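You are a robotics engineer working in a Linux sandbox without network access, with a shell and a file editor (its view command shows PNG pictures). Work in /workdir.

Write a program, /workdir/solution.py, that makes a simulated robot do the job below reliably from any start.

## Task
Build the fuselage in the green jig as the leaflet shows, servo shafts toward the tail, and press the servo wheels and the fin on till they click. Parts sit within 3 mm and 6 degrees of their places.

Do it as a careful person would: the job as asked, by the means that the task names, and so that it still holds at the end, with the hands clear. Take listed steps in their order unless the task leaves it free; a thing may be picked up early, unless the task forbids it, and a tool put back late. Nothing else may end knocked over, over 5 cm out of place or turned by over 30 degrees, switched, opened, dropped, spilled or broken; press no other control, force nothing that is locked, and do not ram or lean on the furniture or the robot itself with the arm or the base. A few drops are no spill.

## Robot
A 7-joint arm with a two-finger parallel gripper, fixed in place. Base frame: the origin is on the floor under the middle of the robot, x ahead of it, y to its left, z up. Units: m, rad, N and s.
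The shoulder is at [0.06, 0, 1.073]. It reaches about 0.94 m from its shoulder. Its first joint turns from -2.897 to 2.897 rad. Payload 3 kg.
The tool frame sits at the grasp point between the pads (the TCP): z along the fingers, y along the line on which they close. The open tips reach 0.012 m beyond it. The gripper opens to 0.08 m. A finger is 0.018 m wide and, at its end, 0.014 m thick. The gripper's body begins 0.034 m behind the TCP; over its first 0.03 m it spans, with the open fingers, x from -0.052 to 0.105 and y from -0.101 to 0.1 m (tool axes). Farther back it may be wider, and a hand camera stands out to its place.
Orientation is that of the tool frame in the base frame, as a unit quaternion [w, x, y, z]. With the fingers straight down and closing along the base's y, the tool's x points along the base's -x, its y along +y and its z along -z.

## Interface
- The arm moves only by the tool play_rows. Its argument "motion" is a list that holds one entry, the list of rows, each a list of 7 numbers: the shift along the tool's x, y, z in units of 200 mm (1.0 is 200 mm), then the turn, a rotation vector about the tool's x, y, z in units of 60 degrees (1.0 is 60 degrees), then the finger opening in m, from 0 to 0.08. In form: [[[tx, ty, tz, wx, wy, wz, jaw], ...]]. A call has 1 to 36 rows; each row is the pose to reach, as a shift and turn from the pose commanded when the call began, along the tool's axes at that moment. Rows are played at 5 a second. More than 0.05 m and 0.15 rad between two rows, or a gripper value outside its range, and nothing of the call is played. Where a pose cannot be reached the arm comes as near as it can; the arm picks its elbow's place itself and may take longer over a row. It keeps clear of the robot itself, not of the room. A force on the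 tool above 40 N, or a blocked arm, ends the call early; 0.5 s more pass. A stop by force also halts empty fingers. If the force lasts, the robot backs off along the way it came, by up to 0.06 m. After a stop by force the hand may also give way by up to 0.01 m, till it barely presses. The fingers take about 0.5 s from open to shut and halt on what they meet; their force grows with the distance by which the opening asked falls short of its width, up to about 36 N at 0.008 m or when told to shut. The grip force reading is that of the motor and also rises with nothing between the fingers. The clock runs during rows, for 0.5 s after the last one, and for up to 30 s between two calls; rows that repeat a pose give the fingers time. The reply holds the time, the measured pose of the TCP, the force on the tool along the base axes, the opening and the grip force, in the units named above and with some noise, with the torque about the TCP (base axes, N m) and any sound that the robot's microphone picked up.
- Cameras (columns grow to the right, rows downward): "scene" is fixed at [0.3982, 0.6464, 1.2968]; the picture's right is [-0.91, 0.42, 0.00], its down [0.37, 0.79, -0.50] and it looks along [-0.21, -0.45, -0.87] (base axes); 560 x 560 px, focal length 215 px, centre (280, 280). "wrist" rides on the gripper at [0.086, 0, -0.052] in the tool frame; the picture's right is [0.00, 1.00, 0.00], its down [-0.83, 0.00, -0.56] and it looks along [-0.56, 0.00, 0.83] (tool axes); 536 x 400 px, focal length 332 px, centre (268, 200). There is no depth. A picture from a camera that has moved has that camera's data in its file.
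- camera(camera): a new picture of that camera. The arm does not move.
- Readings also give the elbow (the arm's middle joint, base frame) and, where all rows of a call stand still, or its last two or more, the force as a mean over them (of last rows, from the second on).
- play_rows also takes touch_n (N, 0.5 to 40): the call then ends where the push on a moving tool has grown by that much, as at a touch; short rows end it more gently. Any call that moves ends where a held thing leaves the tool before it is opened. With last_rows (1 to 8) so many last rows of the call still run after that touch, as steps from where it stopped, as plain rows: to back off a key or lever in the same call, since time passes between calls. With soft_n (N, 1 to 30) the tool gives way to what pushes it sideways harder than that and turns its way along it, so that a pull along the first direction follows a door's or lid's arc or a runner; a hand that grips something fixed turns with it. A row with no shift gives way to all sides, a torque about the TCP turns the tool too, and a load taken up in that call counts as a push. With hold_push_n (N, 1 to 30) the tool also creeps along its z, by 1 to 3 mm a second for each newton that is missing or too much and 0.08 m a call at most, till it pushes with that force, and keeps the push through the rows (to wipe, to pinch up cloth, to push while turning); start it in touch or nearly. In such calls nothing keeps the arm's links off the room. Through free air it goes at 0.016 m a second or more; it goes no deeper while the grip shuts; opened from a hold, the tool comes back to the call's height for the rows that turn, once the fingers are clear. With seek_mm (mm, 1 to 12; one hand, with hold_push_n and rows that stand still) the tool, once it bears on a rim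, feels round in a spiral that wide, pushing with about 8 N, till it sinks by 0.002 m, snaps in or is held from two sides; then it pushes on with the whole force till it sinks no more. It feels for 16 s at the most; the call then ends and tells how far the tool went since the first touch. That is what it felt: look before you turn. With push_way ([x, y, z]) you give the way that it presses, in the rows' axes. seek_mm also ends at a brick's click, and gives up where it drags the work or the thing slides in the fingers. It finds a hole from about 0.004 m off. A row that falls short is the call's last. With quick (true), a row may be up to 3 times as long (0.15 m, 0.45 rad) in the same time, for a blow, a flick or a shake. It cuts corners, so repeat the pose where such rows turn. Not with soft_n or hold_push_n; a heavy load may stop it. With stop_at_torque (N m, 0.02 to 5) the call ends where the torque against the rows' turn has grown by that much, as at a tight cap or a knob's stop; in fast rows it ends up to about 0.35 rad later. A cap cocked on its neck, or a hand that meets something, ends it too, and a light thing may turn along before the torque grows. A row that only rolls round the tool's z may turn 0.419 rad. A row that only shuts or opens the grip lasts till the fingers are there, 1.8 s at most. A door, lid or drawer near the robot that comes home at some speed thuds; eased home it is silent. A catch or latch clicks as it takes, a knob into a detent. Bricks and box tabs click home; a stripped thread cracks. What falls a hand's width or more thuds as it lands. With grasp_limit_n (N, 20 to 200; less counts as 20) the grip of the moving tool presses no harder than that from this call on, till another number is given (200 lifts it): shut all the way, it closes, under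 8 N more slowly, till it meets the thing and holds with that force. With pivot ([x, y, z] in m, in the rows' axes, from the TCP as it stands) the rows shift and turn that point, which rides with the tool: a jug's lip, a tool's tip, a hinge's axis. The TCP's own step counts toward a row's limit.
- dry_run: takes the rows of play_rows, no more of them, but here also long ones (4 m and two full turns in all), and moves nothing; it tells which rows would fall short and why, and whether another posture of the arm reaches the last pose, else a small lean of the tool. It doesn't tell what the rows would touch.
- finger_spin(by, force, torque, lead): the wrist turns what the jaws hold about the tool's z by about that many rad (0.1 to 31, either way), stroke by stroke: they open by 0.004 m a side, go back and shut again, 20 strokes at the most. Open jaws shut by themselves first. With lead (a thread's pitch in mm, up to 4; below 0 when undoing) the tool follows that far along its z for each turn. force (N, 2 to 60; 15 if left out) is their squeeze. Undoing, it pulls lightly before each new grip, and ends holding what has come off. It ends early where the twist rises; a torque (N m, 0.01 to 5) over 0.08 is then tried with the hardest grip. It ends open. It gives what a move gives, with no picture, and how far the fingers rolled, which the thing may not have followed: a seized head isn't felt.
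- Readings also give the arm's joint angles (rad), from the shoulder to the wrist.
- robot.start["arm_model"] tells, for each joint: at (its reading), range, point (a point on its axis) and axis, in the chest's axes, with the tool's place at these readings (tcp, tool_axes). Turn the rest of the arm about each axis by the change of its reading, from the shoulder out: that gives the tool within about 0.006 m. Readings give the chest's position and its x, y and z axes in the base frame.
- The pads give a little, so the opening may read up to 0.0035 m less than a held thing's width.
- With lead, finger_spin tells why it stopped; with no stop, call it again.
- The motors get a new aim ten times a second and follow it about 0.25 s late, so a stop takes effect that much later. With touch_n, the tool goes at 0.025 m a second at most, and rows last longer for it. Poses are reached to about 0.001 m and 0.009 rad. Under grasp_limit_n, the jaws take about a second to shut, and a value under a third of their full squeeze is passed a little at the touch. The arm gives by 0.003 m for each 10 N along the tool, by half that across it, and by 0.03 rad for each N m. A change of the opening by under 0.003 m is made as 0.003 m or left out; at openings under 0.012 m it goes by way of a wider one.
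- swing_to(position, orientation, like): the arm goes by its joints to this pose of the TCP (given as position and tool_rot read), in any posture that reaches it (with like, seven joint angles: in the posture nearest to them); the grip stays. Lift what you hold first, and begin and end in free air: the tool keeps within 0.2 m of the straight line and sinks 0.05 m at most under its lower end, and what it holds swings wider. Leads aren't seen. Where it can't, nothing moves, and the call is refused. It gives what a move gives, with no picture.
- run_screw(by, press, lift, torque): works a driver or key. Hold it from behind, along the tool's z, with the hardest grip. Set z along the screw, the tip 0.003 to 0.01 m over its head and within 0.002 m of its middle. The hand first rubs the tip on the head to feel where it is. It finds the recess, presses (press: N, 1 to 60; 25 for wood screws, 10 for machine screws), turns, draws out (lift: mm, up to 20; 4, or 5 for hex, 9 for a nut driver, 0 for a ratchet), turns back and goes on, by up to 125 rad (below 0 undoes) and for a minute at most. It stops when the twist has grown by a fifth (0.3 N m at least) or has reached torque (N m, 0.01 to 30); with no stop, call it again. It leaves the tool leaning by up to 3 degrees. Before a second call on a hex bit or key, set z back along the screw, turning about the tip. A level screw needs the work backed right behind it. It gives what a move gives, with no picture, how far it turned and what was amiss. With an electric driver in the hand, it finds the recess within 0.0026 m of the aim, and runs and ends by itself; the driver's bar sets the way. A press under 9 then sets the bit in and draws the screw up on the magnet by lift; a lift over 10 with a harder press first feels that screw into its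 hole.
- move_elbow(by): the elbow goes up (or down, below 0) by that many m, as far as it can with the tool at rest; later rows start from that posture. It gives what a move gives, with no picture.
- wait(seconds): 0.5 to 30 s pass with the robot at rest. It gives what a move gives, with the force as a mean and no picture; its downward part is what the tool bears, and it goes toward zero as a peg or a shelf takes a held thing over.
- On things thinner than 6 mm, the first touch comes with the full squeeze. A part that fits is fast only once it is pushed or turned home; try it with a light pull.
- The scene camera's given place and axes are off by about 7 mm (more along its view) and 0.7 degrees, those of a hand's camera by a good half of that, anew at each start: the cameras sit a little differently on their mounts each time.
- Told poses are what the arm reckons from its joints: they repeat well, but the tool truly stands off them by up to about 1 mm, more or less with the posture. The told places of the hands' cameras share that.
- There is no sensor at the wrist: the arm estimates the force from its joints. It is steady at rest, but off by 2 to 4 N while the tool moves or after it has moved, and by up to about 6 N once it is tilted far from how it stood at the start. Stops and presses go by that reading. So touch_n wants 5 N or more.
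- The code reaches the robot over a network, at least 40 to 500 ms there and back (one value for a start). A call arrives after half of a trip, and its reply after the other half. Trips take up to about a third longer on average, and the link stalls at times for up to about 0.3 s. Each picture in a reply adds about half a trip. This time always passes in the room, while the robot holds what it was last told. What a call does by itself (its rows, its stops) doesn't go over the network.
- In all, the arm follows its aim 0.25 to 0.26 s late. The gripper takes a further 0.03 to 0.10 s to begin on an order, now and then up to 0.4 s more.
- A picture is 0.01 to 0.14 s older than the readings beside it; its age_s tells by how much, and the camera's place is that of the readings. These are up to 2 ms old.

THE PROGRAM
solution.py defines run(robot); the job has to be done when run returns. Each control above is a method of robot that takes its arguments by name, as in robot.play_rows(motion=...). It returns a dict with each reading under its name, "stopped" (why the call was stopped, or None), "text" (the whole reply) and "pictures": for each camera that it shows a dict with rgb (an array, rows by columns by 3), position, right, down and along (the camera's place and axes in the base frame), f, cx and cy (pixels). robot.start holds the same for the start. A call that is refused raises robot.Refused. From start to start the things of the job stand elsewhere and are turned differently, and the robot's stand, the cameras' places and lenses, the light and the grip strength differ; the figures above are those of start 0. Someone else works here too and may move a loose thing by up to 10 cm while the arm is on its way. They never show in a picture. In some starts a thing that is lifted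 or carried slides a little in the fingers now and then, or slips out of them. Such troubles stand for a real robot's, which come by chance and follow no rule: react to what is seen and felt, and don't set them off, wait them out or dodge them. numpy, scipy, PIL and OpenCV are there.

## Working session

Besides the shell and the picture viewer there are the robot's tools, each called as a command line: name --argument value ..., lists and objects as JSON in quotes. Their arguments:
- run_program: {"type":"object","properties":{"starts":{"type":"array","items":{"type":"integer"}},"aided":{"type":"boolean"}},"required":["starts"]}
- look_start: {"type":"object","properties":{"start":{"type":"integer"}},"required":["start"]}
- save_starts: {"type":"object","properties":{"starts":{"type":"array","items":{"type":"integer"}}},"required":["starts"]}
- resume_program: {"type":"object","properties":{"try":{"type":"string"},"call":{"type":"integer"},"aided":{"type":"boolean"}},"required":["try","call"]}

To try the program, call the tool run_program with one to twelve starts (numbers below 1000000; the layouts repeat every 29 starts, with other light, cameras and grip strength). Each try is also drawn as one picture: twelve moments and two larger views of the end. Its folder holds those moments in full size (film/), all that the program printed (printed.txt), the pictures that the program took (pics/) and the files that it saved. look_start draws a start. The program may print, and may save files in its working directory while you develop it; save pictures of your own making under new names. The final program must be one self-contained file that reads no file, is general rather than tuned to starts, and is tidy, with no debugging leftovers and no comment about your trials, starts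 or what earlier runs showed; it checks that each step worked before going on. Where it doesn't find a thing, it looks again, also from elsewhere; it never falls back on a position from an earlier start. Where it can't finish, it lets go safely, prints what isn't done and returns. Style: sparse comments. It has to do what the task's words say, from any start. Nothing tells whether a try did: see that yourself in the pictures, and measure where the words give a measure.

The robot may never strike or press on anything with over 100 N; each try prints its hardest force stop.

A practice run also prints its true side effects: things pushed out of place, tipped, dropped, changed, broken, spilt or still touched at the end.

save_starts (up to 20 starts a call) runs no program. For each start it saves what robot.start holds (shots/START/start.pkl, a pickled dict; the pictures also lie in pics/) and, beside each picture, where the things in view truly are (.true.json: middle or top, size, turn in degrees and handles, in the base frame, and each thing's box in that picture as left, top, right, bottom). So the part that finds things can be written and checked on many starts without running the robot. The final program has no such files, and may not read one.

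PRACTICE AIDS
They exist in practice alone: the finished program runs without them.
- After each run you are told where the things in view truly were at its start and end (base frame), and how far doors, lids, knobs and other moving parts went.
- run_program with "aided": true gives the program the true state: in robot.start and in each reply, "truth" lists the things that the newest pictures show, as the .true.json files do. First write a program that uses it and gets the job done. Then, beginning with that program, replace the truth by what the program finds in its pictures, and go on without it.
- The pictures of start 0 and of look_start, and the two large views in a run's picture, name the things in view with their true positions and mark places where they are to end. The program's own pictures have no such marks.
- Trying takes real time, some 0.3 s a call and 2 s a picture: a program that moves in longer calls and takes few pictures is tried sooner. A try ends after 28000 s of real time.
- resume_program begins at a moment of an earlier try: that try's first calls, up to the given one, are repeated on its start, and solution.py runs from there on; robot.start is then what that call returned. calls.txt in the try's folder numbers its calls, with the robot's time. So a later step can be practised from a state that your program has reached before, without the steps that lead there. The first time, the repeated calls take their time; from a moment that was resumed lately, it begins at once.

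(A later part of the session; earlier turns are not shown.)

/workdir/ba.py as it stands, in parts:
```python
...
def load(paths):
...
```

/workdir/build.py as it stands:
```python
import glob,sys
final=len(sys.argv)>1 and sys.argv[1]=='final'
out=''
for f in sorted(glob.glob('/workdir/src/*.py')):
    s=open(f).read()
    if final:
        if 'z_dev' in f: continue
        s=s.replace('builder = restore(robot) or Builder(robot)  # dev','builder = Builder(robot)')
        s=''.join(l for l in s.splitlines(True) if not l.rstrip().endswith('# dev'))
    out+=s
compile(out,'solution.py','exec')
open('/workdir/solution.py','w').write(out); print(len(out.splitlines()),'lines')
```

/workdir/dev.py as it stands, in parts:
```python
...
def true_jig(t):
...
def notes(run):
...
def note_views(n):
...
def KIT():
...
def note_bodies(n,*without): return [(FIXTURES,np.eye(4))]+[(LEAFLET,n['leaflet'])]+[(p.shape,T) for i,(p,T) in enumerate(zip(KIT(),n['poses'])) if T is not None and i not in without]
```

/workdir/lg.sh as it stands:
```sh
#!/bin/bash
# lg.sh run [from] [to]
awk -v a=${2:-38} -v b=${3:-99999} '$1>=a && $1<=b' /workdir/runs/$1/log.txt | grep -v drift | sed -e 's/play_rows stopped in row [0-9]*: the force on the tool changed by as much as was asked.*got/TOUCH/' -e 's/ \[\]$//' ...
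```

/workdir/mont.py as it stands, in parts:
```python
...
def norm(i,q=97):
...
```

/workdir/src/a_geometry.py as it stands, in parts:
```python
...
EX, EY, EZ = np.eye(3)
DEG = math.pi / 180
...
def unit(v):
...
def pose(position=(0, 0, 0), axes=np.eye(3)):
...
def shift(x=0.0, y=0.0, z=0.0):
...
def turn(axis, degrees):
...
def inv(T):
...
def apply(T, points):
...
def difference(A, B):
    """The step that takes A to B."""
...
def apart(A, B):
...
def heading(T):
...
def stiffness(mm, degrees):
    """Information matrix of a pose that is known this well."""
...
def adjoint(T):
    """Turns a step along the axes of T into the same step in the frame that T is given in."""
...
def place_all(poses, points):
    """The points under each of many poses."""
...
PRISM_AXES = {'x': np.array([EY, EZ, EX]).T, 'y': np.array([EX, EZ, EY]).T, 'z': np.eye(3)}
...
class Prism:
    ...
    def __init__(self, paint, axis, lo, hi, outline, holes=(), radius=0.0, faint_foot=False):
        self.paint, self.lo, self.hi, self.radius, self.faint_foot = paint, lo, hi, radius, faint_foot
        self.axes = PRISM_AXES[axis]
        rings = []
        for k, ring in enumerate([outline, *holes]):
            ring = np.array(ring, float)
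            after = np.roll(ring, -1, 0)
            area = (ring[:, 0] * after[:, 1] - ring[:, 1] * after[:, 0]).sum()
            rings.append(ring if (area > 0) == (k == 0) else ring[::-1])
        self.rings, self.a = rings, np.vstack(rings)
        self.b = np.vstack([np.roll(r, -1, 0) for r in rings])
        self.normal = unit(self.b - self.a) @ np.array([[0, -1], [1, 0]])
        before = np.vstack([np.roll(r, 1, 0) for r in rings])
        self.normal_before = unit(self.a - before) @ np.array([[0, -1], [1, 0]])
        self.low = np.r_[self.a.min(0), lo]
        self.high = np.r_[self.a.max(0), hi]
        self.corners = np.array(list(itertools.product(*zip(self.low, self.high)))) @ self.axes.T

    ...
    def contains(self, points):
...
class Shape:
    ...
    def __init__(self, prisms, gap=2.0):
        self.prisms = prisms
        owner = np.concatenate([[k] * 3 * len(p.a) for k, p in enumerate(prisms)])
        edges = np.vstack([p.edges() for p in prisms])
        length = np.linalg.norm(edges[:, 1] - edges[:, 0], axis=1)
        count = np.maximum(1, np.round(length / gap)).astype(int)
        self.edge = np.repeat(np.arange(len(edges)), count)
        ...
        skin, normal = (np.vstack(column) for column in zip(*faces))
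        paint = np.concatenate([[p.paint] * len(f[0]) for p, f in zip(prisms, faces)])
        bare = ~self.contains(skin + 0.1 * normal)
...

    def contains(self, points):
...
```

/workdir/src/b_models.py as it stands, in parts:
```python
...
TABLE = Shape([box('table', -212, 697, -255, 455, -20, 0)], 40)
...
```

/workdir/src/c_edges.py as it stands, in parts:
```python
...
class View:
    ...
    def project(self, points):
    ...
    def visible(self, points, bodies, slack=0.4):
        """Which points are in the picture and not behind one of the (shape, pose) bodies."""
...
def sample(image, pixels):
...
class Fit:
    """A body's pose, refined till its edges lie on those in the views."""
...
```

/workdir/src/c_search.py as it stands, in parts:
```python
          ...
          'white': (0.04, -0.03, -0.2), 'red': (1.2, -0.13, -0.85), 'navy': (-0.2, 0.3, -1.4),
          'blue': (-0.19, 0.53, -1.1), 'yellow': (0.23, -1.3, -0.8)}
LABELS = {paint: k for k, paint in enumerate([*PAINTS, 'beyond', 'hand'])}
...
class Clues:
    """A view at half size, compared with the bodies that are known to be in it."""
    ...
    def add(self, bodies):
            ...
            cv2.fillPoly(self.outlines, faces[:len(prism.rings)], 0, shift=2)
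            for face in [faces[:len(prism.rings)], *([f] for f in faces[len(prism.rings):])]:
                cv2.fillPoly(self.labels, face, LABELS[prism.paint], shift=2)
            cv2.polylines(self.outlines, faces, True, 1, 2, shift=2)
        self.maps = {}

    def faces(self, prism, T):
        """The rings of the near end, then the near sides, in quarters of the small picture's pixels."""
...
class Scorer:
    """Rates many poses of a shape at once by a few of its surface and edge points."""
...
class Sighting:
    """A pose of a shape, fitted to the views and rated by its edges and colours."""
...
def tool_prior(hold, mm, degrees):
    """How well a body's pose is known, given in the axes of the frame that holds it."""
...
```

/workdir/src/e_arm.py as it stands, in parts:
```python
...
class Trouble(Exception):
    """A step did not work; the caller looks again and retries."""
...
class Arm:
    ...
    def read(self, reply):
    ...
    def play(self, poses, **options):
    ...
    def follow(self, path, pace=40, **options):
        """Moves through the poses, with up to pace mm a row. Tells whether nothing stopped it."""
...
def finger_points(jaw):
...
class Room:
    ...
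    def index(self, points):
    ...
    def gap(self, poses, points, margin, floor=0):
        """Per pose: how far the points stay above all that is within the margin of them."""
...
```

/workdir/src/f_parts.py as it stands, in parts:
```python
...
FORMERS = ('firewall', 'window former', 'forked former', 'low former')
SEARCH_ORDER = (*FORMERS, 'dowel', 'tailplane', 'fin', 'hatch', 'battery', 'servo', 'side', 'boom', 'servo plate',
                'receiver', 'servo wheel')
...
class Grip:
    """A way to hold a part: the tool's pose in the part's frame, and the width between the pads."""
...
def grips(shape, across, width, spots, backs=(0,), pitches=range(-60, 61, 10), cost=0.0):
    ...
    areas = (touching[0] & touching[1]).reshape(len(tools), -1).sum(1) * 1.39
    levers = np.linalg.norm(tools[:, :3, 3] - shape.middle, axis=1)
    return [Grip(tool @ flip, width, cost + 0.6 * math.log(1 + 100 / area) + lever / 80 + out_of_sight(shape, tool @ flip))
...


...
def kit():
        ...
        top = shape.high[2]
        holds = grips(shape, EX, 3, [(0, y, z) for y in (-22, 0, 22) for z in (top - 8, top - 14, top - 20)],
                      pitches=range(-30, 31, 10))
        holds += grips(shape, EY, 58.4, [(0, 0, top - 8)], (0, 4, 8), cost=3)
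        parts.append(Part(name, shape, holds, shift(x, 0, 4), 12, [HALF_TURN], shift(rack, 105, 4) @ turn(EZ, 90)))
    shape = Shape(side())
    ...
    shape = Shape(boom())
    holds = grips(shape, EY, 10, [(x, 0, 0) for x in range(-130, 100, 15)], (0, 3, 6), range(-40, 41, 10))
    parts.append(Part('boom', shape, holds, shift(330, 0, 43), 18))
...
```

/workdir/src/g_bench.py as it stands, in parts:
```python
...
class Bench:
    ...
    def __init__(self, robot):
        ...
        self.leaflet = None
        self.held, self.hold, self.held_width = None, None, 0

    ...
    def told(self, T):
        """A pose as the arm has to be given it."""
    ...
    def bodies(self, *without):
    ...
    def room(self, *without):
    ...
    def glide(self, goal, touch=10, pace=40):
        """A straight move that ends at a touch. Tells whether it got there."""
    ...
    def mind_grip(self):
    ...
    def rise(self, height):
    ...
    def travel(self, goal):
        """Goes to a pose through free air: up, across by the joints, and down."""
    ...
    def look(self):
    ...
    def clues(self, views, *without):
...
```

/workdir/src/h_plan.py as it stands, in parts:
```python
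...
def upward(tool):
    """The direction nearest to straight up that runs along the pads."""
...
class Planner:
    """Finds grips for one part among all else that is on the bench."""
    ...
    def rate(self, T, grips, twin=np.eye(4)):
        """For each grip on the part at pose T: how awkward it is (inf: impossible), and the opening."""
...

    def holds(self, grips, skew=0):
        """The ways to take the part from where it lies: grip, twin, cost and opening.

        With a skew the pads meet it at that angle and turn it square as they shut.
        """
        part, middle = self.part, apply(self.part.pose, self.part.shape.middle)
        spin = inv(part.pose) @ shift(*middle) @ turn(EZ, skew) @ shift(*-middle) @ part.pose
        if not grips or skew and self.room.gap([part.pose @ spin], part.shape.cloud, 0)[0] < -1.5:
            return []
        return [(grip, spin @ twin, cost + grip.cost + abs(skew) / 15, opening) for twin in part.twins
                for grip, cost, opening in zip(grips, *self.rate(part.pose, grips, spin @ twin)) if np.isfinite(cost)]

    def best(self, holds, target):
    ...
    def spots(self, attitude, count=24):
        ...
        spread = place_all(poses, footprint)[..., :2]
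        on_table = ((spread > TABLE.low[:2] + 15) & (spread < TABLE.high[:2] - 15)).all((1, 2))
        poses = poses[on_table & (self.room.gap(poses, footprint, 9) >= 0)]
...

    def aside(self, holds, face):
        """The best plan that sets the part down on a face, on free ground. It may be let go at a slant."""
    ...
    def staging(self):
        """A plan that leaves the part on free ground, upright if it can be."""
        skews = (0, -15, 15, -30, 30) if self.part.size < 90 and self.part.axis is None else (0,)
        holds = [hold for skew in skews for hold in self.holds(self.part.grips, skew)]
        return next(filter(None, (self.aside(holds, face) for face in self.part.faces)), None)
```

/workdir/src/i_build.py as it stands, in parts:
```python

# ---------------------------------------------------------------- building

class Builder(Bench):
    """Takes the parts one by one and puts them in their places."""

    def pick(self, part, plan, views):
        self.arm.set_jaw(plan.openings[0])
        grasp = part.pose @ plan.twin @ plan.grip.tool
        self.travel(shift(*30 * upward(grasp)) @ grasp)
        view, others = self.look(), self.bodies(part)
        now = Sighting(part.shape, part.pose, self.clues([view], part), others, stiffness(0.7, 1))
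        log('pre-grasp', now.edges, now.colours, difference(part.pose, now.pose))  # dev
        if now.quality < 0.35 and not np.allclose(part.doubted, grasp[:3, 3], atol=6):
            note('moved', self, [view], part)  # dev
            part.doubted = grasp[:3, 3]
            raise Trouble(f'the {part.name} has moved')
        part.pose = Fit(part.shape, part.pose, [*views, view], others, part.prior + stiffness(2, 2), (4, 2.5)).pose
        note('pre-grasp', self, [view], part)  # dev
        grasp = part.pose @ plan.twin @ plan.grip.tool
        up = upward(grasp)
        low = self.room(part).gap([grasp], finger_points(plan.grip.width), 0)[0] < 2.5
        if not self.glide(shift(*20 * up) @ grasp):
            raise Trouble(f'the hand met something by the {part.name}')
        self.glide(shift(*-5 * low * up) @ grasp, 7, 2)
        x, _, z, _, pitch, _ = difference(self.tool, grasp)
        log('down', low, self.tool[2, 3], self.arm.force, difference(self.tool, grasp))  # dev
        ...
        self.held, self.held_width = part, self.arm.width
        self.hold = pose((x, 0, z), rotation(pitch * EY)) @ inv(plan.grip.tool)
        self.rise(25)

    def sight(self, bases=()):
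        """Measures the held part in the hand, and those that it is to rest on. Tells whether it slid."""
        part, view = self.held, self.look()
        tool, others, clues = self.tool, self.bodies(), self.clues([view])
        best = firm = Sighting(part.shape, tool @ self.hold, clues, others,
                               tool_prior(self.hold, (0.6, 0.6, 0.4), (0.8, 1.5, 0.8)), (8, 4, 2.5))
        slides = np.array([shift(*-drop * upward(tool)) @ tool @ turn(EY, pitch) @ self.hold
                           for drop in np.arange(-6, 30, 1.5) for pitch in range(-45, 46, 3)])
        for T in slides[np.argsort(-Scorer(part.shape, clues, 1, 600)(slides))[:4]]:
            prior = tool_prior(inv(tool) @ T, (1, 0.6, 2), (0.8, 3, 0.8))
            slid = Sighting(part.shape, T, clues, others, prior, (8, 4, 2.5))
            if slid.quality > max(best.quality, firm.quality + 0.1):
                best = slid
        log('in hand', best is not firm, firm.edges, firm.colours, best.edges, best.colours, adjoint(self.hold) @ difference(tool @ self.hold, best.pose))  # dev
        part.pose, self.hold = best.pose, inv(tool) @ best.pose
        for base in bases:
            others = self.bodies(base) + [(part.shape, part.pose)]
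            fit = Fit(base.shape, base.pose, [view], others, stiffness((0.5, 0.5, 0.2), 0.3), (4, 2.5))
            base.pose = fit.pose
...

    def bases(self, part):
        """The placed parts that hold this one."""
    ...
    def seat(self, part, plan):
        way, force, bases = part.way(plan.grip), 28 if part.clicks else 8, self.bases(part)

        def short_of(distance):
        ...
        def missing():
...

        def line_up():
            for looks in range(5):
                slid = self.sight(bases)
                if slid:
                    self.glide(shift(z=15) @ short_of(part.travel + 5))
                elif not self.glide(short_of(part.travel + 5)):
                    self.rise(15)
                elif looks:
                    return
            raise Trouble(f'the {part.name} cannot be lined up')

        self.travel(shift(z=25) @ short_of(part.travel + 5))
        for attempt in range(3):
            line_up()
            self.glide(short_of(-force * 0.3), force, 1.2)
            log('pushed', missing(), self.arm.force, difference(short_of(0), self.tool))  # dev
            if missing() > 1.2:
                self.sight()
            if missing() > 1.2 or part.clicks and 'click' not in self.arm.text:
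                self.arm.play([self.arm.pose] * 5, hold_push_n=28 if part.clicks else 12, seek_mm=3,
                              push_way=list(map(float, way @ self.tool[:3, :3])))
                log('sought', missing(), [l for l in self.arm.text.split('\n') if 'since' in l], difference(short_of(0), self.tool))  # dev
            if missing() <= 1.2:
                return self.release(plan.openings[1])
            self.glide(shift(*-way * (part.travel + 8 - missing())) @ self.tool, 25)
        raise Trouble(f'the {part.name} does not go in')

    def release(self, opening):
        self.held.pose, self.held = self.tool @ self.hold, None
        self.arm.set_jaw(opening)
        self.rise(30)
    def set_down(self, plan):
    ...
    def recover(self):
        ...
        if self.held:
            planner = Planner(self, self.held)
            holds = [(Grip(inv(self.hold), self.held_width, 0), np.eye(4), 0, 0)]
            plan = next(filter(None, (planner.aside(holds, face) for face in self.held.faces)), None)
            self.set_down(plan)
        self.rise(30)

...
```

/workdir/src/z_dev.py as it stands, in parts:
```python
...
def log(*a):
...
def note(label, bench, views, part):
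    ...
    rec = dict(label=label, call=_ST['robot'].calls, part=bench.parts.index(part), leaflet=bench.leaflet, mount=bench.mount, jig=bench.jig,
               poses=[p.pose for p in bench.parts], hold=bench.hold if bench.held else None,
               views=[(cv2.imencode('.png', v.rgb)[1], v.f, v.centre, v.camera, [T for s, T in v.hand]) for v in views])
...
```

```bash
cd /workdir && ./lg.sh 012_start12 38 152 | grep -v "base\|find\|pre-grasp\|down"; ./lg.sh 012_start12 231 280; python3 show.py 012_start2,012_start12 "(l=='sight' and p==1 and c in (99,128,131,138) or l=='sight' and p==4 and c in (203,206,210) or l=='pre-grasp' and c in (89,118,193)or l=='sight' and p==3)" 4 0.75 0
```

```text
43 plan (0 0 6.0|0 0 180.0) 22.00 (36.00 36.00) .73
52 gripped 21.80 22.00 [-.7, 1.9, 2.1] [-.3 -.7 -.5|.1 -.1 .1]
58 in hand False .70 .57 .70 .57 [.3 0 -.3|.1 2.0 0]
61 in hand False .72 .56 .72 .56 [.2 0 -.1|.1 .1 0]
63 !! TOUCH
63 pushed 1.20 [-1.2, 2.5, 2.5] [.2 -.9 -1.2|-.2 .1 .1]
65 in hand False .71 .56 .71 .56 [.2 0 0|.2 .1 0]
73 check battery .61 .68 [.9 .5 -.1|-.2 -.7 .1]
74 ===== 1 receiver clock 126.20 cpu 25.33 real 124.24
80 plan (6.2 0 16.9|180.0 -20.0 180.0) 16.00 (30.00 30.00) 1.34
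89 gripped 15.40 16.00 [-3.0, .1, 3.3] [0 .9 .3|0 -.4 .1]
95 in hand False .54 .59 .54 .59 [-.2 .3 .3|.1 0 .2]
98 in hand False .58 .34 .58 .34 [-.2 0 .1|.1 -.1 .2]
100 pushed -.73 [-1.6, -.9, 6.4] [-.6 .7 .6|0 .1 0]
108 check receiver .61 .49 [.1 -.3 -.1|0 .2 -.1]
109 ===== 2 firewall clock 187.40 cpu 27.60 real 175.47
115 plan (0 0 51.0|0 0 180.0) 58.40 (72.40 72.40) 4.64
124 gripped 57.60 58.40 [.5, 1.6, 1.9] [.4 .1 0|-.1 .2 -.1]
130 in hand False .52 .66 .52 .66 [0 0 -.2|.2 -.9 .2]
133 in hand False .59 .69 .59 .69 [-.5 0 .3|0 2.0 -.1]
135 !! TOUCH
135 pushed 11.49 [-.2, .5, 2.6] [-.2 -1.0 -11.5|-.1 -.2 0]
137 in hand False .61 .71 .61 .71 [-.2 0 .1|-.1 .3 -.1]
138 !! play_rows stopped in row 5: it sank and bears again, or is held from two sides; the commanded pose is now the measured one
138 sought .52 ['the tool went since the first touch: [.0012, -.0029, -.011]'] [2.8 .3 -.6|0 .2 -.1]
146 check firewall .33 .67 [.6 -.9 1.1|-1.5 1.7 1.7]
147 ===== 3 window former clock 247.40 cpu 29.51 real 236.72
232 in hand False .55 -.08 .55 -.08 [.6 -.3 .1|.5 -.1 .5]
233 !! play_rows stopped in row 5: it sank and bears again, or is held from two sides; the commanded pose is now the measured one
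233 sought 2.56 ['the tool went since the first touch: [.0019, .0026, .0008]'] [-2.7 .6 -2.6|.7 .9 -.5]
234 TROUBLE the forked former does not go in
239 in hand False .66 -.17 .66 -.17 [.1 0 0|-.4 -.1 -.1]
241 !! TOUCH
241 set down [-.5 .1 .4|0 .1 0]
244 !! play_rows None ['heard: thud, thud']
245 ===== 4 forked former clock 431.50 cpu 34.83 real 432.81
251 find forked former (556.1 -53.5 73.6|18.7 -18.7 -179.2) .38 .17
257 find forked former (695.1 33.5 25.0|-175.9 52.6 -50.8) .28 .04
266 find forked former (338.0 -52.3 78.7|94.5 16.0 -11.3) .42 -.33
12
```

View /workdir/tmp/a.png

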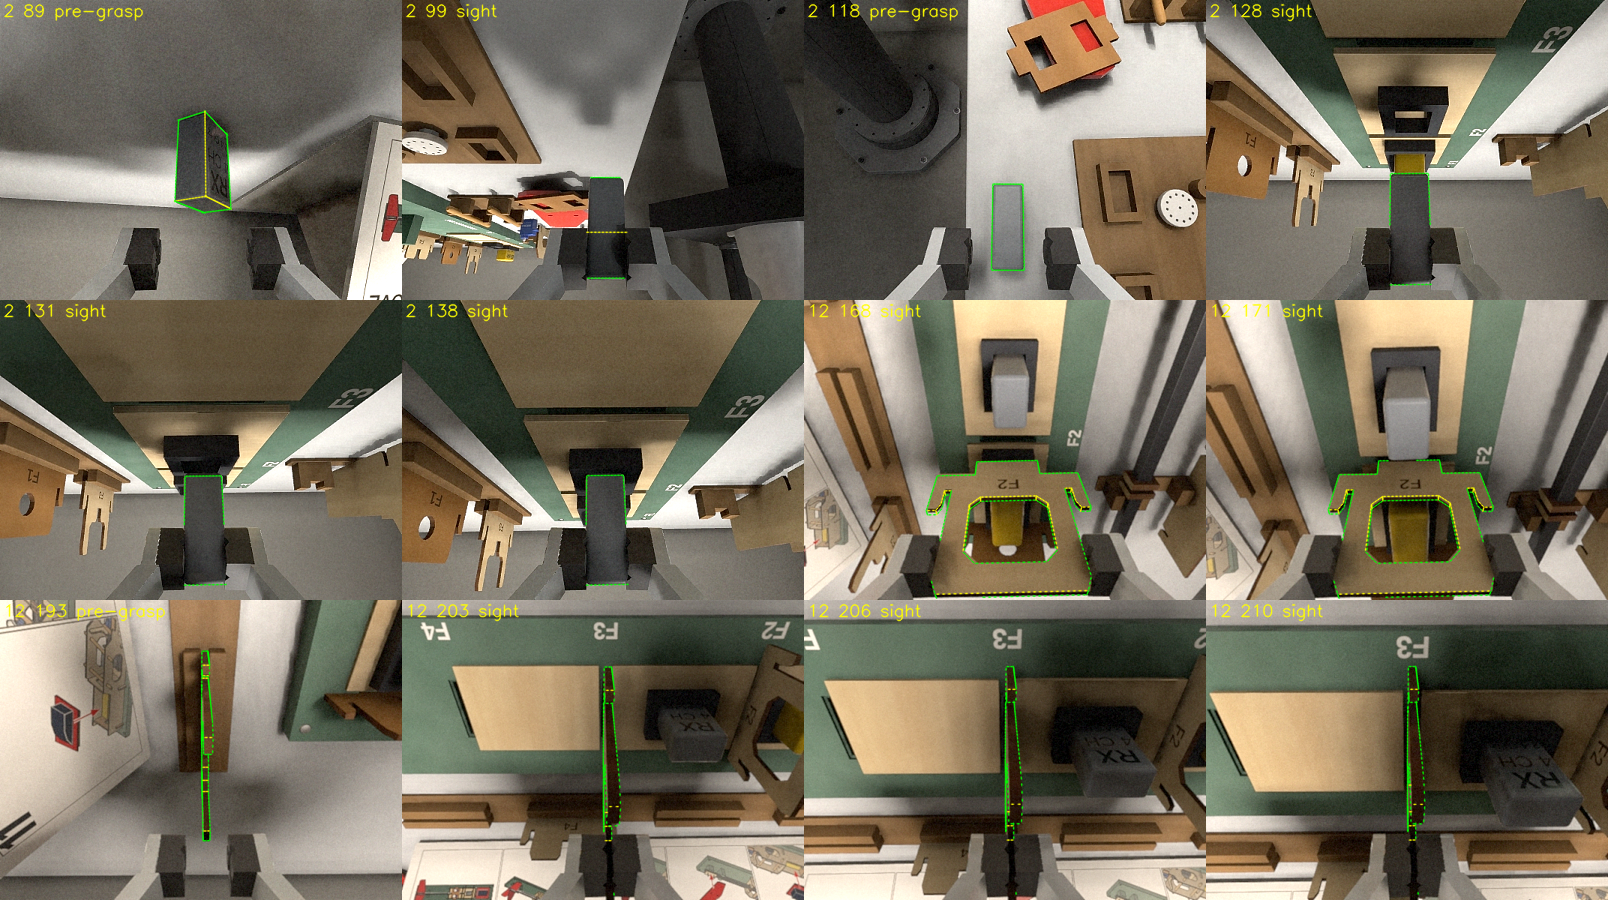

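```bash
cd /workdir && cat >> dev.py <<'E'
def truths(run):
    out={}
    with open(f'/workdir/runs/{run}/truth.pkl','rb') as f:
        while True:
            try: c,t=pickle.load(f); out[c]=t
            except EOFError: return out
E
cat > tr.py <<'E'
"""tr.py run filter : compares notes with aided truth"""
exec(open('/workdir/dev.py').read())
for run in sys.argv[1].split(','):
  T=truths(run); N=notes(run)
  t0=[t for c in sorted(T)[:36] for t in T[c]]
  Jt=true_jig([t for t in t0 if 'yaw' in t])
  for n in N:
    if not eval(sys.argv[2],dict(c=n['call'],l=n['label'],p=n['part'])): continue
    P=KIT()[n['part']]; E=n['poses'][n['part']]; m=apply(E,P.shape.middle)
    c=max(k for k in T if k<=n['call']); key=P.name.split()[-1] if 'former' not in P.name else P.name
    ts=[t for t in T[c] if t['name'].endswith(key) and 'yaw' in t]
    if not ts: print(n['call'],n['label'],P.name,'no truth'); continue
    t=min(ts,key=lambda t:np.linalg.norm(apply(inv(Jt),np.array(t['centre'])*1000)-m))
    print(run[-2:],n['call'],n['label'],P.name,'true-est',(apply(inv(Jt),np.array(t['centre'])*1000)-m).round(1),'tilt',t['tilt'],'est %.0f'%np.degrees(np.arccos(np.clip(E[2,2],-1,1))),'yaw %.0f est %.0f'%((t['yaw']-heading(Jt)+180)%360-180,heading(E)))
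E
python3 tr.py 012_start2 "l=='sight'"; python3 tr.py 012_start4 "l=='sight' and (c in (131,135) or c>320)"; python3 tr.py 011_start2 "l=='sight'" 2>&1 | tail -2
```

```text
t2 58 sight battery true-est [0.  0.5 0.1] tilt 0 est 1 yaw -180 est 0
t2 61 sight battery true-est [-0.1  0.6  0.4] tilt 1 est 2 yaw 179 est -0
t2 99 sight receiver true-est [2.1 1.2 2.9] tilt 1 est 40 yaw -3 est -180
t2 128 sight receiver true-est [ 0.6 -0.3 -0.7] tilt 179 est 1 yaw 0 est -0
t2 131 sight receiver true-est [ 1.5 -0.  -2. ] tilt 179 est 10 yaw 0 est -0
t2 134 sight receiver true-est [ 1.1  0.4 -1.2] tilt 169 est 1 yaw 0 est 0
t2 138 sight receiver true-est [ 0.9  0.3 -1.8] tilt 170 est 0 yaw 0 est 0
t2 142 sight receiver true-est [ 1.4  0.5 -1.4] tilt 170 est 1 yaw 0 est -0
t2 145 sight receiver true-est [ 1.6  0.  -1.9] tilt 170 est 0 yaw 0 est -0
t2 149 sight receiver true-est [ 1.5  0.9 -1.8] tilt 170 est 0 yaw 0 est -0
t2 153 sight receiver true-est [ 1.3  0.6 -1.9] tilt 170 est 1 yaw 0 est 0
t2 156 sight receiver true-est [ 1.6  0.7 -2. ] tilt 170 est 0 yaw -1 est -0
t2 160 sight receiver true-est [ 1.1  0.8 -1.8] tilt 170 est 0 yaw -1 est -0
t4 131 sight firewall true-est [-0.3  0.5  0.2] tilt 0 est 0 yaw 0 est -0
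t4 135 sight firewall true-est [ 0.7 -8.6 38.3] tilt 1 est 29 yaw 0 est 0
t4 331 sight side true-est [11.8  0.4 34.7] tilt 0 est 23 yaw 0 est -0
t4 334 sight side true-est [-5.4 -1.7 34.8] tilt 23 est 3 yaw 0 est -0
t4 338 sight side true-est [-5.3 -1.4 33.6] tilt 20 est 2 yaw 0 est 0
t4 368 sight side true-est [-0.7 -0.4 -0.2] tilt 0 est 1 yaw 0 est 0
t4 371 sight side true-est [22.7  0.6 38.4] tilt 2 est 41 yaw 0 est -3
t4 374 sight side true-est [-9.7 -1.3 41.2] tilt 39 est 3 yaw 2 est 0
t4 378 sight side true-est [37.3  0.4 57.4] tilt 39 est 45 yaw 2 est -1
t4 381 sight side true-est [17.5 -0.8 64.8] tilt 54 est 27 yaw 2 est -0
t2 58 sight battery true-est [ 0.1  0.3 -0. ] tilt 1 est 1 yaw 0 est 0
t2 61 sight battery true-est [  0.4  -0.3 -14.2] tilt 0 est 0 yaw 0 est 0
```

```bash
cd /workdir && cat > tmp/t11.py <<'E'
exec(open('/workdir/dev.py').read())
from collections import defaultdict
R=defaultdict(list)
for run in ('012_start4','012_start12'):
  for n in notes(run):
    i=n['part']; P=KIT()[i]; T=n['poses'][i]
    if i<2 or n['call']>330 and run[-1]=='4' or n['call']>232 and run[-1]=='2' or n['call'] in(135,143): continue
    for v in note_views(n):
        c=Clues(v,note_bodies(n,i)[1:]); sh=P.shape
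        ax=sh.prisms[0].axes[:,2]; rim=np.abs(sh.skin_normal@ax)<0.5
        pts=apply(T,sh.skin); f=(unit(v.camera[:3,3]-pts)*(sh.skin_normal@T[:3,:3].T)).sum(1)
        ok=f>0.5; ok[ok]=v.visible(pts[ok],note_bodies(n))
        if np.linalg.norm(v.camera[:3,3]-pts.mean(0))>170: rim_ok=ok&False
        else: rim_ok=ok&rim
        for k,m in (('rim',rim_ok),('face',ok&~rim)):
            if m.sum()>10: R[sh.skin_paint[0],k].append(np.median(sample(c.tones,v.project(pts[m])/2-.25),0))
for k,v in R.items(): print(k,len(v),np.median(v,0).round(2),np.std(v,0).round(2))
E
python3 tmp/t11.py
```

```text
(np.str_('ply'), 'face') 7 [ 0.41 -0.68 -0.84] [0.01 0.04 0.3 ]
(np.str_('ply'), 'rim') 5 [ 0.39 -0.34 -1.06] [0.02 0.14 0.28]
(np.str_('wood'), 'face') 10 [ 0.16 -0.34 -0.39] [0.02 0.02 0.13]
(np.str_('wood'), 'rim') 32 [ 0.38 -0.32 -1.3 ] [0.04 0.07 0.25]
```

```bash
cd /workdir && python3 - <<'E'
def edit(p,*pairs):
    s=open(p).read()
    for a,b in pairs:
        assert a in s,(p,a)
        s=s.replace(a,b)
    open(p,'w').write(s)
edit('src/a_geometry.py',
("        self.axes = PRISM_AXES[axis]\n","        self.side_paint = 'burnt' if paint in ('wood', 'ply') else paint\n        self.axes = PRISM_AXES[axis]\n"),
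("paint = np.concatenate([[p.paint] * len(f[0]) for p, f in zip(prisms, faces)])","paint = np.concatenate([np.where(f[1] @ p.axes[:, 2], p.paint, p.side_paint) for p, f in zip(prisms, faces)])"))
edit('src/c_search.py',
("'blue': (-0.19, 0.53, -1.1), 'yellow': (0.23, -1.3, -0.8)}","'blue': (-0.19, 0.53, -1.1), 'yellow': (0.23, -1.3, -0.8), 'burnt': (0.38, -0.33, -1.3)}"),
("""            for face in [faces[:len(prism.rings)], *([f] for f in faces[len(prism.rings):])]:
                cv2.fillPoly(self.labels, face, LABELS[prism.paint], shift=2)
""","""            for face in faces[len(prism.rings):]:
                cv2.fillPoly(self.labels, [face], LABELS[prism.side_paint], shift=2)
            cv2.fillPoly(self.labels, faces[:len(prism.rings)], LABELS[prism.paint], shift=2)
"""))
edit('src/f_parts.py',
("shift(x, 0, 4), 12,","shift(x, 0, 5), 11,"),
("""    levers = np""","""    wider = shape.contains(place_all(tools, finger_points(width + 1)[::2]).reshape(-1, 3)).reshape(len(tools), -1).any(1)
    areas[wider] = 0
    levers = np"""))
edit('src/h_plan.py',
('''    def holds(self, grips, skew=0):
        """The ways to take the part from where it lies: grip, twin, cost and opening.

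        With a skew the pads meet it at that angle and turn it square as they shut.
        """
        part, middle = self.part, apply(self.part.pose, self.part.shape.middle)
        spin = inv(part.pose) @ shift(*middle) @ turn(EZ, skew) @ shift(*-middle) @ part.pose
        if not grips or skew and self.room.gap([part.pose @ spin], part.shape.cloud, 0)[0] < -1.5:
            return []
        return [(grip, spin @ twin, cost + grip.cost + abs(skew) / 15, opening) for twin in part.twins
                for grip, cost, opening in zip(grips, *self.rate(part.pose, grips, spin @ twin)) if np.isfinite(cost)]
''','''    def holds(self, grips, axis=EZ, skew=0):
        """The ways to take the part from where it lies: grip, twin, cost and opening.

        With a skew the pads meet it at that angle and turn it square as they shut.
        """
        part = self.part
        spin = turn(axis @ part.pose[:3, :3], skew)
        if not grips or skew and axis[2] and self.room.gap([part.pose @ spin], part.shape.cloud, 0)[0] < -1.5:
            return []
        return [(grip, spin @ twin, cost + grip.cost + abs(skew) / 15, opening) for twin in part.twins
                for grip, cost, opening in zip(grips, *self.rate(part.pose, grips, spin @ twin)) if np.isfinite(cost)]

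    def all_holds(self):
        part = self.part
        holds = self.holds(part.grips)
        if part.size < 90 and part.axis is None:
            holds += [hold for skew in (-30, -15, 15, 30) for hold in self.holds(part.grips, EZ, skew)]
        for k in (0, 1) if part.name in BOXY else ():
            slope = math.asin(np.clip(part.pose[2, k], -1, 1)) / DEG
            if 3 < abs(slope) < 25:
                across = [grip for grip in part.grips if abs(grip.tool[k, 1]) > 0.9]
                holds += self.holds(across, unit(np.cross(EZ, part.pose[:3, k])), slope)
        return holds
'''),
('''        skews = (0, -15, 15, -30, 30) if self.part.size < 90 and self.part.axis is None else (0,)
        holds = [hold for skew in skews for hold in self.holds(self.part.grips, skew)]
        return next(filter(None, (self.aside(holds, face) for face in self.part.faces)), None)
''','''        return self.parking(self.all_holds())

    def parking(self, holds):
        """A plan for one of these holds that ends in the part's rack or on free ground, upright if it can be."""
        plan = self.best(holds, self.part.home) if self.part.home is not None else None
        return plan or next(filter(None, (self.aside(holds, face) for face in self.part.faces)), None)
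'''),
('''        """A plan that leaves the part on free ground, upright if it can be."""
''',''),
("((spread > TABLE.low[:2] + 15) & (spread < TABLE.high[:2] - 15))","((spread > TABLE.low[:2] + 30) & (spread < TABLE.high[:2] - 30))"))
edit('src/f_parts.py',("SEARCH_ORDER =","BOXY = ('battery', 'receiver', 'boom', 'servo')\nSEARCH_ORDER ="))
s=open('src/i_build.py').read()
a=s.index('    def sight('); b=s.index('    def bases(')
s=s[:a]+'''    def sight(self, bases=()):
        """Measures the held part in the hand, and those that it is to rest on. Tells whether it slid."""
        part, view = self.held, self.look()
        tool = self.tool
        part.pose, slid = in_hand(part.shape, tool, self.grasped, self.clues([view]), self.bodies())
        log('in hand', slid, adjoint(self.hold) @ difference(tool @ self.grasped, part.pose))  # dev
        self.hold = inv(tool) @ part.pose
        if slid:
            self.grasped = self.hold
        for base in bases:
            others = self.bodies(base) + [(part.shape, part.pose)]
            fit = Fit(base.shape, base.pose, [view], others, stiffness((0.5, 0.5, 0.2), 0.3), (4, 2.5))
            base.pose = fit.pose
            log('base', base.name, fit.score, difference(base.goal, base.pose))  # dev
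        note('sight', self, [view], part)  # dev
        return slid

'''+s[b:]
a=s.index('        def line_up'); b=s.index('    def release(')
s=s[:a]+'''        def line_up():
            for looks in range(5):
                if self.sight(bases):
                    self.glide(shift(z=15) @ short_of(part.travel + 9))
                elif not self.glide(short_of(part.travel + (2 if looks else 9))):
                    self.rise(15)
                elif looks:
                    return
            raise Trouble(f'the {part.name} cannot be lined up')

        self.travel(shift(z=25) @ short_of(part.travel + 9))
        for attempt in range(3):
            line_up()
            log('lined up', difference(short_of(part.travel + 2), self.tool))  # dev
            self.arm.follow([self.told(short_of(d)) for d in (part.travel + 1.2, -force * 0.3)], 1.2, touch_n=force)
            self.mind_grip()
            log('pushed', missing(), self.arm.force, difference(short_of(0), self.tool))  # dev
            if missing() > 1.5:
                self.sight()
            if missing() > 1.5 or part.clicks and 'click' not in self.arm.text:
                self.arm.play([self.arm.pose] * 5, hold_push_n=28 if part.clicks else 12, seek_mm=3,
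                              push_way=list(map(float, way @ self.tool[:3, :3])))
                log('sought', missing(), [l for l in self.arm.text.split('\\n') if 'since' in l], difference(short_of(0), self.tool))  # dev
            if missing() <= max(1.5, min(part.travel - 5, 5)):
                return self.release(plan.openings[1])
            self.glide(shift(*-way * (part.travel + 12 - missing())) @ self.tool, 25)
        raise Trouble(f'the {part.name} does not go in')

'''+s[b:]
s=s.replace("        self.hold = pose((x, 0, z)","        self.hold = self.grasped = pose((x, 0, z)")
s=s.replace("self.glide(shift(*-5 * low * up) @ grasp, 7, 2)","self.glide(shift(*-5 * low * up) @ grasp, 7 if low else 10, 2)")
s=s.replace("self.glide(shift(*20 * up) @ grasp)","self.glide(shift(*18 * up) @ grasp)")
s=s.replace("28 if part.clicks else 8","28 if part.clicks else 9")
s=s.replace('''            planner = Planner(self, self.held)
            holds = [(Grip(inv(self.hold), self.held_width, 0), np.eye(4), 0, 0)]
            plan = next(filter(None, (planner.aside(holds, face) for face in self.held.faces)), None)
            self.set_down(plan)
''','''            holds = [(Grip(inv(self.hold), self.held_width, 0), np.eye(4), 0, 0)]
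            self.set_down(Planner(self, self.held).parking(holds))
''')
s=s.replace('''# ---------------------------------------------------------------- building
''','''# ---------------------------------------------------------------- building

def in_hand(shape, tool, grasped, clues, others):
    """Where a held shape is, and whether it has slid since it was grasped."""
    def sighting(T, sink=0.3, pitch=0.4):
        return Sighting(shape, T, clues, others, tool_prior(inv(tool) @ T, (0.3, 0.6, sink), (0.5, pitch, 0.5)), (6, 4, 2.5))

    def slides(pitches):
        poses = np.array([shift(*-drop * upward(tool)) @ tool @ turn(EY, pitch) @ grasped
                          for drop in np.arange(-6, 30) for pitch in pitches])
        return poses[np.argsort(-Scorer(shape, clues, 0.7, 1500)(poses))[:4]]

    firm = sighting(tool @ grasped)
    slid = max((sighting(T, 1) for T in slides([0])), key=lambda s: s.quality)
    log('  firm', firm.edges, firm.colours, 'slid', slid.edges, slid.colours, apart(firm.pose, slid.pose)[0])  # dev
    if slid.edges > firm.edges + 0.1 and slid.colours > firm.colours - 0.1:
        firm = slid
    if firm.edges < 0.35:
        slid = max((sighting(T, 1, 2) for T in slides(range(-45, 46, 3))), key=lambda s: s.quality)
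        log('  pivot', slid.edges, slid.colours, apart(firm.pose, slid.pose))  # dev
        if slid.edges > firm.edges + 0.2:
            firm = slid
    return firm.pose, max(apart(tool @ grasped, firm.pose)) > 2

''')
open('src/i_build.py','w').write(s)
edit('src/z_dev.py',("hold=bench.hold if bench.held else None,","hold=bench.hold if bench.held else None, grasped=getattr(bench, 'grasped', None), tool=bench.tool,"))
edit('src/g_bench.py',("self.held, self.hold, self.held_width = None, None, 0","self.held, self.hold, self.grasped, self.held_width = None, None, None, 0"))
E
cat > ed.py <<'E'
def edit(p,*pairs):
    p='/workdir/src/'+p; s=open(p).read()
    for a,b in pairs:
        assert a in s,(p,a)
        s=s.replace(a,b)
    open(p,'w').write(s)
def between(p,a,b,new):
    p='/workdir/src/'+p; s=open(p).read(); i=s.index(a); j=s.index(b,i) if b else len(s)
    open(p,'w').write(s[:i]+new+s[j:])
E
python3 build.py; ls runs/012_start14 | head -20;  python3 tmp/t9.py runs/012_start14/state0064.pkl | head -12
```

```text
1854 lines
calls.txt
film
film.png
log.txt
notes.pkl
pics
printed.txt
solution.py
state0037.pkl
state0055.pkl
state0064.pkl
state0072.pkl
truth.pkl
battery ['boom'] (0.0 0.0 15.0 | 0.0 0.0 180.0) w22 [36. 36.] 0.76 0.4s
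receiver ['boom'] (0.0 0.0 12.0 | 90.0 0.0 180.0) w26 [40. 40.] 0.66 0.5s
firewall ['boom'] (0.0 22.0 41.0 | -90.0 0.0 180.0) w3 [17. 17.] 1.61 0.2s
window former ['boom'] (0.0 22.0 61.0 | -90.0 0.0 180.0) w3 [17. 17.] 0.71 0.5s
forked former ['boom'] (0.0 22.0 55.0 | -90.0 0.0 180.0) w3 [17. 17.] 0.67 0.4s
low former ['boom'] (0.0 22.0 41.0 | -90.0 -30.0 180.0) w3 [17. 17.] 2.05 0.2s
side ['boom'] (-20.0 0.0 58.0 | 0.0 -10.0 180.0) w3 [17. 17.] 1.26 0.2s
side ['boom'] (-20.0 0.0 58.0 | 0.0 0.0 180.0) w3 [17. 17.] 1.19 0.2s
boom [] final 201 holds 0 STAGE None 0.6s
servo plate [] final 199 holds 0 STAGE None 0.9s
servo [] (0.0 0.0 14.7 | 90.0 0.0 180.0) w23 [37. 45.] 1.46 0.1s
servo [] (0.0 0.0 14.7 | 90.0 0.0 180.0) w23 [37. 45.] 1.63 0.1s
```

```bash
cd /workdir && python3 - <<'E'
from ed import *
edit('f_parts.py',("for z in (top - 8, top - 14, top - 20)]","for z in (top - 4, top - 8, top - 14, top - 20)]"),
("range(-130, 100, 15)], (0, 3, 6), range(-40, 41, 10))","range(-130, 100, 15)], (0, 3, 6, 8, 10), range(-40, 41, 10))"))
E
python3 build.py; python3 tmp/t9.py runs/012_start14/state0064.pkl | sed -n '6p;9p'
```

```text
1854 lines
low former ['boom'] (0.0 -22.0 45.0 | 90.0 0.0 180.0) w3 [17. 17.] 0.70 0.2s
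boom [] final 347 holds 0 STAGE None 1.0s
```

run_program --starts '[4,12,21]' --aided true

```text
start 4: the program ran to its end; ended at 765 s after 516 calls; force stops 0; side effects: none; picture: runs/013_start4/film.png
truly, at the start (base frame, m): forked former middle [0.257, 0.677, 0.781], turned 45.0 degrees; firewall middle [0.336, 0.598, 0.772], turned 45.0 degrees; low former middle [0.415, 0.518, 0.768], turned 45.0 degrees; window former middle [0.494, 0.439, 0.781], turned 45.0 degrees; nose hatch middle [0.787, 0.353, 0.754], turned -59.0 degrees; wing dowel middle [0.398, 0.217, 0.759], turned 45.0 degrees; wing dowel middle [0.426, 0.245, 0.759], turned 45.0 degrees; fuselage side middle [0.145, 0.381, 0.777], turned -45.0 degrees; fuselage side middle [0.168, 0.401, 0.779], turned -45.0 degrees; tail boom middle [0.205, 0.441, 0.772], turned -45.0 degrees; tailplane middle [0.352, 0.171, 0.754], turned 45.0 degrees; micro servo middle [0.657, 0.234, 0.76], turned 150.0 degrees; micro servo middle [0.673, 0.178, 0.76], turned -110.0 degrees; small battery middle [0.545, 0.163, 0.76], turned 128.0 degrees; receiver middle [0.644, 0.334, 0.761], turned -24.0 degrees; servo plate middle [0.345, 0.167, 0.757], turned -66.0 degrees
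truly, at the end (base frame, m): forked former middle [0.32, 0.465, 0.782], turned -45.0 degrees; firewall middle [0.193, 0.592, 0.773], turned -45.0 degrees; low former middle [0.384, 0.401, 0.769], turned 135.0 degrees; window former middle [0.257, 0.529, 0.782], turned 135.0 degrees; nose hatch middle [0.787, 0.353, 0.754], turned -59.0 degrees; fuselage side middle [0.267, 0.475, 0.789], turned -45.0 degrees; fuselage side middle [0.311, 0.519, 0.789], turned -45.0 degrees; tail boom middle [0.426, 0.359, 0.79], turned -45.0 degrees; tailplane middle [0.348, 0.169, 0.754], turned 44.0 degrees; micro servo middle [0.366, 0.447, 0.802], turned -45.0 degrees; micro servo middle [0.673, 0.178, 0.76], turned -110.0 degrees; small battery middle [0.226, 0.56, 0.775], turned 135.0 degrees; receiver middle [0.289, 0.497, 0.78], turned 135.0 degrees; servo plate middle [0.354, 0.434, 0.801], turned -45.0 degrees; servo wheel middle [0.601, 0.114, 0.748], turned -28.0 degrees; tail fin middle [0.701, 0.246, 0.785], turned -45.0 degrees
truly, parts that move: vice jaw slides from 0 (shut) to 80 (open) mm: 0 at the start, 0 to 0 on the way, 0 at the end; vice handle turns from 0 (shut) to 7200 (open) degrees: 0 at the start, 0 to 0 on the way, 0 at the end
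Not done: servo

start 12: the program crashed; ended at 994 s after 627 calls; force stops 3, the hardest at 40 N; side effects: servo wheel is still touched; picture: runs/013_start12/film.png
truly, at the start (base frame, m): forked former middle [0.327, 0.606, 0.781], turned 45.0 degrees; firewall middle [0.406, 0.527, 0.772], turned 45.0 degrees; low former middle [0.486, 0.448, 0.768], turned 45.0 degrees; window former middle [0.565, 0.369, 0.781], turned 45.0 degrees; nose hatch middle [0.739, 0.363, 0.754], turned -19.0 degrees; wing dowel middle [0.468, 0.146, 0.759], turned 45.0 degrees; wing dowel middle [0.497, 0.175, 0.759], turned 45.0 degrees; fuselage side middle [0.192, 0.283, 0.776], turned -49.0 degrees; fuselage side middle [0.238, 0.33, 0.779], turned -45.0 degrees; tail boom middle [0.276, 0.371, 0.772], turned -45.0 degrees; tailplane middle [0.394, 0.101, 0.754], turned 42.0 degrees; micro servo middle [0.485, 0.0, 0.756], turned 19.0 degrees; micro servo middle [0.755, 0.081, 0.76], turned -132.0 degrees; small battery middle [0.652, 0.056, 0.76], turned -48.0 degrees; receiver middle [0.653, 0.333, 0.761], turned 150.0 degrees; servo plate middle [0.71, 0.128, 0.755], turned 50.0 degrees
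truly, at the end (base frame, m): forked former middle [0.39, 0.395, 0.782], turned -45.0 degrees; firewall middle [0.263, 0.521, 0.773], turned 135.0 degrees; low former middle [0.454, 0.33, 0.769], turned -45.0 degrees; window former middle [0.327, 0.458, 0.782], turned -45.0 degrees; nose hatch middle [0.739, 0.363, 0.754], turned -19.0 degrees; fuselage side middle [0.38, 0.448, 0.789], turned -45.0 degrees; fuselage side middle [0.336, 0.403, 0.789], turned -45.0 degrees; tail boom middle [0.496, 0.289, 0.79], turned -45.0 degrees; tailplane middle [0.394, 0.101, 0.754], turned 42.0 degrees; micro servo middle [0.437, 0.374, 0.831], turned -48.0 degrees; micro servo middle [0.409, 0.35, 0.802], turned -45.0 degrees; small battery middle [0.296, 0.49, 0.775], turned -45.0 degrees; receiver middle [0.36, 0.426, 0.78], turned 135.0 degrees; servo plate middle [0.421, 0.362, 0.801], turned 135.0 degrees; servo wheel middle [0.441, 0.371, 0.848], turned -80.0 degrees; fuselage leaflet middle [0.553, 0.587, 0.873], turned -44.0 degrees
Traceback (most recent call last):
  File "solution.py", line 1792, in build
    self.advance(part)
    ~~~~~~~~~~~~^^^^^^
  File "solution.py", line 1773, in advance
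    self.seat(part, plan)
    ~~~~~~~~~^^^^^^^^^^^^
  File "solution.py", line 1691, in seat
    line_up()
    ~~~~~~~^^
  File "solution.py", line 1687, in line_up
    raise Trouble(f'the {part.name} cannot be lined up')
<run_path>.Trouble: the servo wheel cannot be lined up

During handling of the above exception, another exception occurred:

Traceback (most recent call last):
  File "solution.py", line 1803, in run
    builder.build()
    ~~~~~~~~~~~~~^^
  File "solution.py", line 1795, in build
    self.recover()
    ~~~~~~~~~~~~^^
  File "solution.py", line 1780, in recover
    self.set_down(Planner(self, self.held).parking(holds))
    ~~~~~~~~~~~~~^^^^^^^^^^^^^^^^^^^^^^^^^^^^^^^^^^^^^^^^^
  File "solution.py", line 1713, in set_down
    self.travel(shift(z=35) @ plan.target @ inv(self.hold))
                              ^^^^^^^^^^^
AttributeError: 'NoneType' object has no attribute 'target'

start 21: the program crashed; ended at 851 s after 548 calls; force stops 0; side effects: pod servo is still touched; servo wheel is still touched; picture: runs/013_start21/film.png
truly, at the start (base frame, m): forked former middle [0.61, 0.297, 0.781], turned 0.0 degrees; firewall middle [0.61, 0.185, 0.772], turned 0.0 degrees; low former middle [0.61, 0.073, 0.768], turned 0.0 degrees; window former middle [0.61, -0.039, 0.781], turned 0.0 degrees; nose hatch middle [0.819, -0.258, 0.754], turned 149.0 degrees; wing dowel middle [0.385, -0.128, 0.759], turned 0.0 degrees; wing dowel middle [0.425, -0.128, 0.759], turned 0.0 degrees; fuselage side middle [0.277, 0.136, 0.773], turned -87.0 degrees; fuselage side middle [0.383, 0.125, 0.777], turned -89.0 degrees; tail boom middle [0.544, 0.033, 0.77], turned -89.0 degrees; tailplane middle [0.321, -0.141, 0.754],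 turned 0.0 degrees; micro servo middle [0.426, -0.019, 0.756], turned -98.0 degrees; micro servo middle [0.629, -0.38, 0.76], turned 162.0 degrees; small battery middle [0.619, -0.202, 0.756], turned 83.0 degrees; receiver middle [0.485, -0.238, 0.761], turned -3.0 degrees; servo plate middle [0.509, -0.323, 0.755], turned 9.0 degrees
truly, at the end (base frame, m): forked former middle [0.505, 0.103, 0.782], turned -90.0 degrees; low former middle [0.505, 0.013, 0.769], turned 90.0 degrees; window former middle [0.505, 0.192, 0.782], turned -90.0 degrees; nose hatch middle [0.819, -0.258, 0.754], turned 149.0 degrees; wing dowel middle [0.385, -0.128, 0.759], turned 0.0 degrees; wing dowel middle [0.425, -0.128, 0.759], turned 0.0 degrees; fuselage side middle [0.474, 0.147, 0.789], turned -90.0 degrees; fuselage side middle [0.537, 0.148, 0.789], turned -90.0 degrees; tail boom middle [0.505, -0.047, 0.79], turned -90.0 degrees; tailplane middle [0.321, -0.141, 0.754], turned 0.0 degrees; micro servo middle [0.523, 0.056, 0.833], turned -82.0 degrees; receiver middle [0.505, 0.147, 0.78], turned 90.0 degrees; servo plate middle [0.505, 0.057, 0.8], turned -90.0 degrees; servo wheel middle [0.358, -0.291, 0.753], turned -94.0 degrees; servo wheel middle [0.524, 0.051, 0.849], turned 129.0 degrees; tail fin middle [0.62, -0.322, 0.785], turned -90.0 degrees
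Traceback (most recent call last):
  File "solution.py", line 1792, in build
    self.advance(part)
    ~~~~~~~~~~~~^^^^^^
  File "solution.py", line 1773, in advance
    self.seat(part, plan)
    ~~~~~~~~~^^^^^^^^^^^^
  File "solution.py", line 1691, in seat
    line_up()
    ~~~~~~~^^
  File "solution.py", line 1687, in line_up
    raise Trouble(f'the {part.name} cannot be lined up')
<run_path>.Trouble: the servo wheel cannot be lined up

During handling of the above exception, another exception occurred:

Traceback (most recent call last):
  File "solution.py", line 1803, in run
    builder.build()
    ~~~~~~~~~~~~~^^
  File "solution.py", line 1795, in build
    self.recover()
    ~~~~~~~~~~~~^^
  File "solution.py", line 1780, in recover
    self.set_down(Planner(self, self.held).parking(holds))
    ~~~~~~~~~~~~~^^^^^^^^^^^^^^^^^^^^^^^^^^^^^^^^^^^^^^^^^
  File "solution.py", line 1713, in set_down
    self.travel(shift(z=35) @ plan.target @ inv(self.hold))
                              ^^^^^^^^^^^
AttributeError: 'NoneType' object has no attribute 'target'
```

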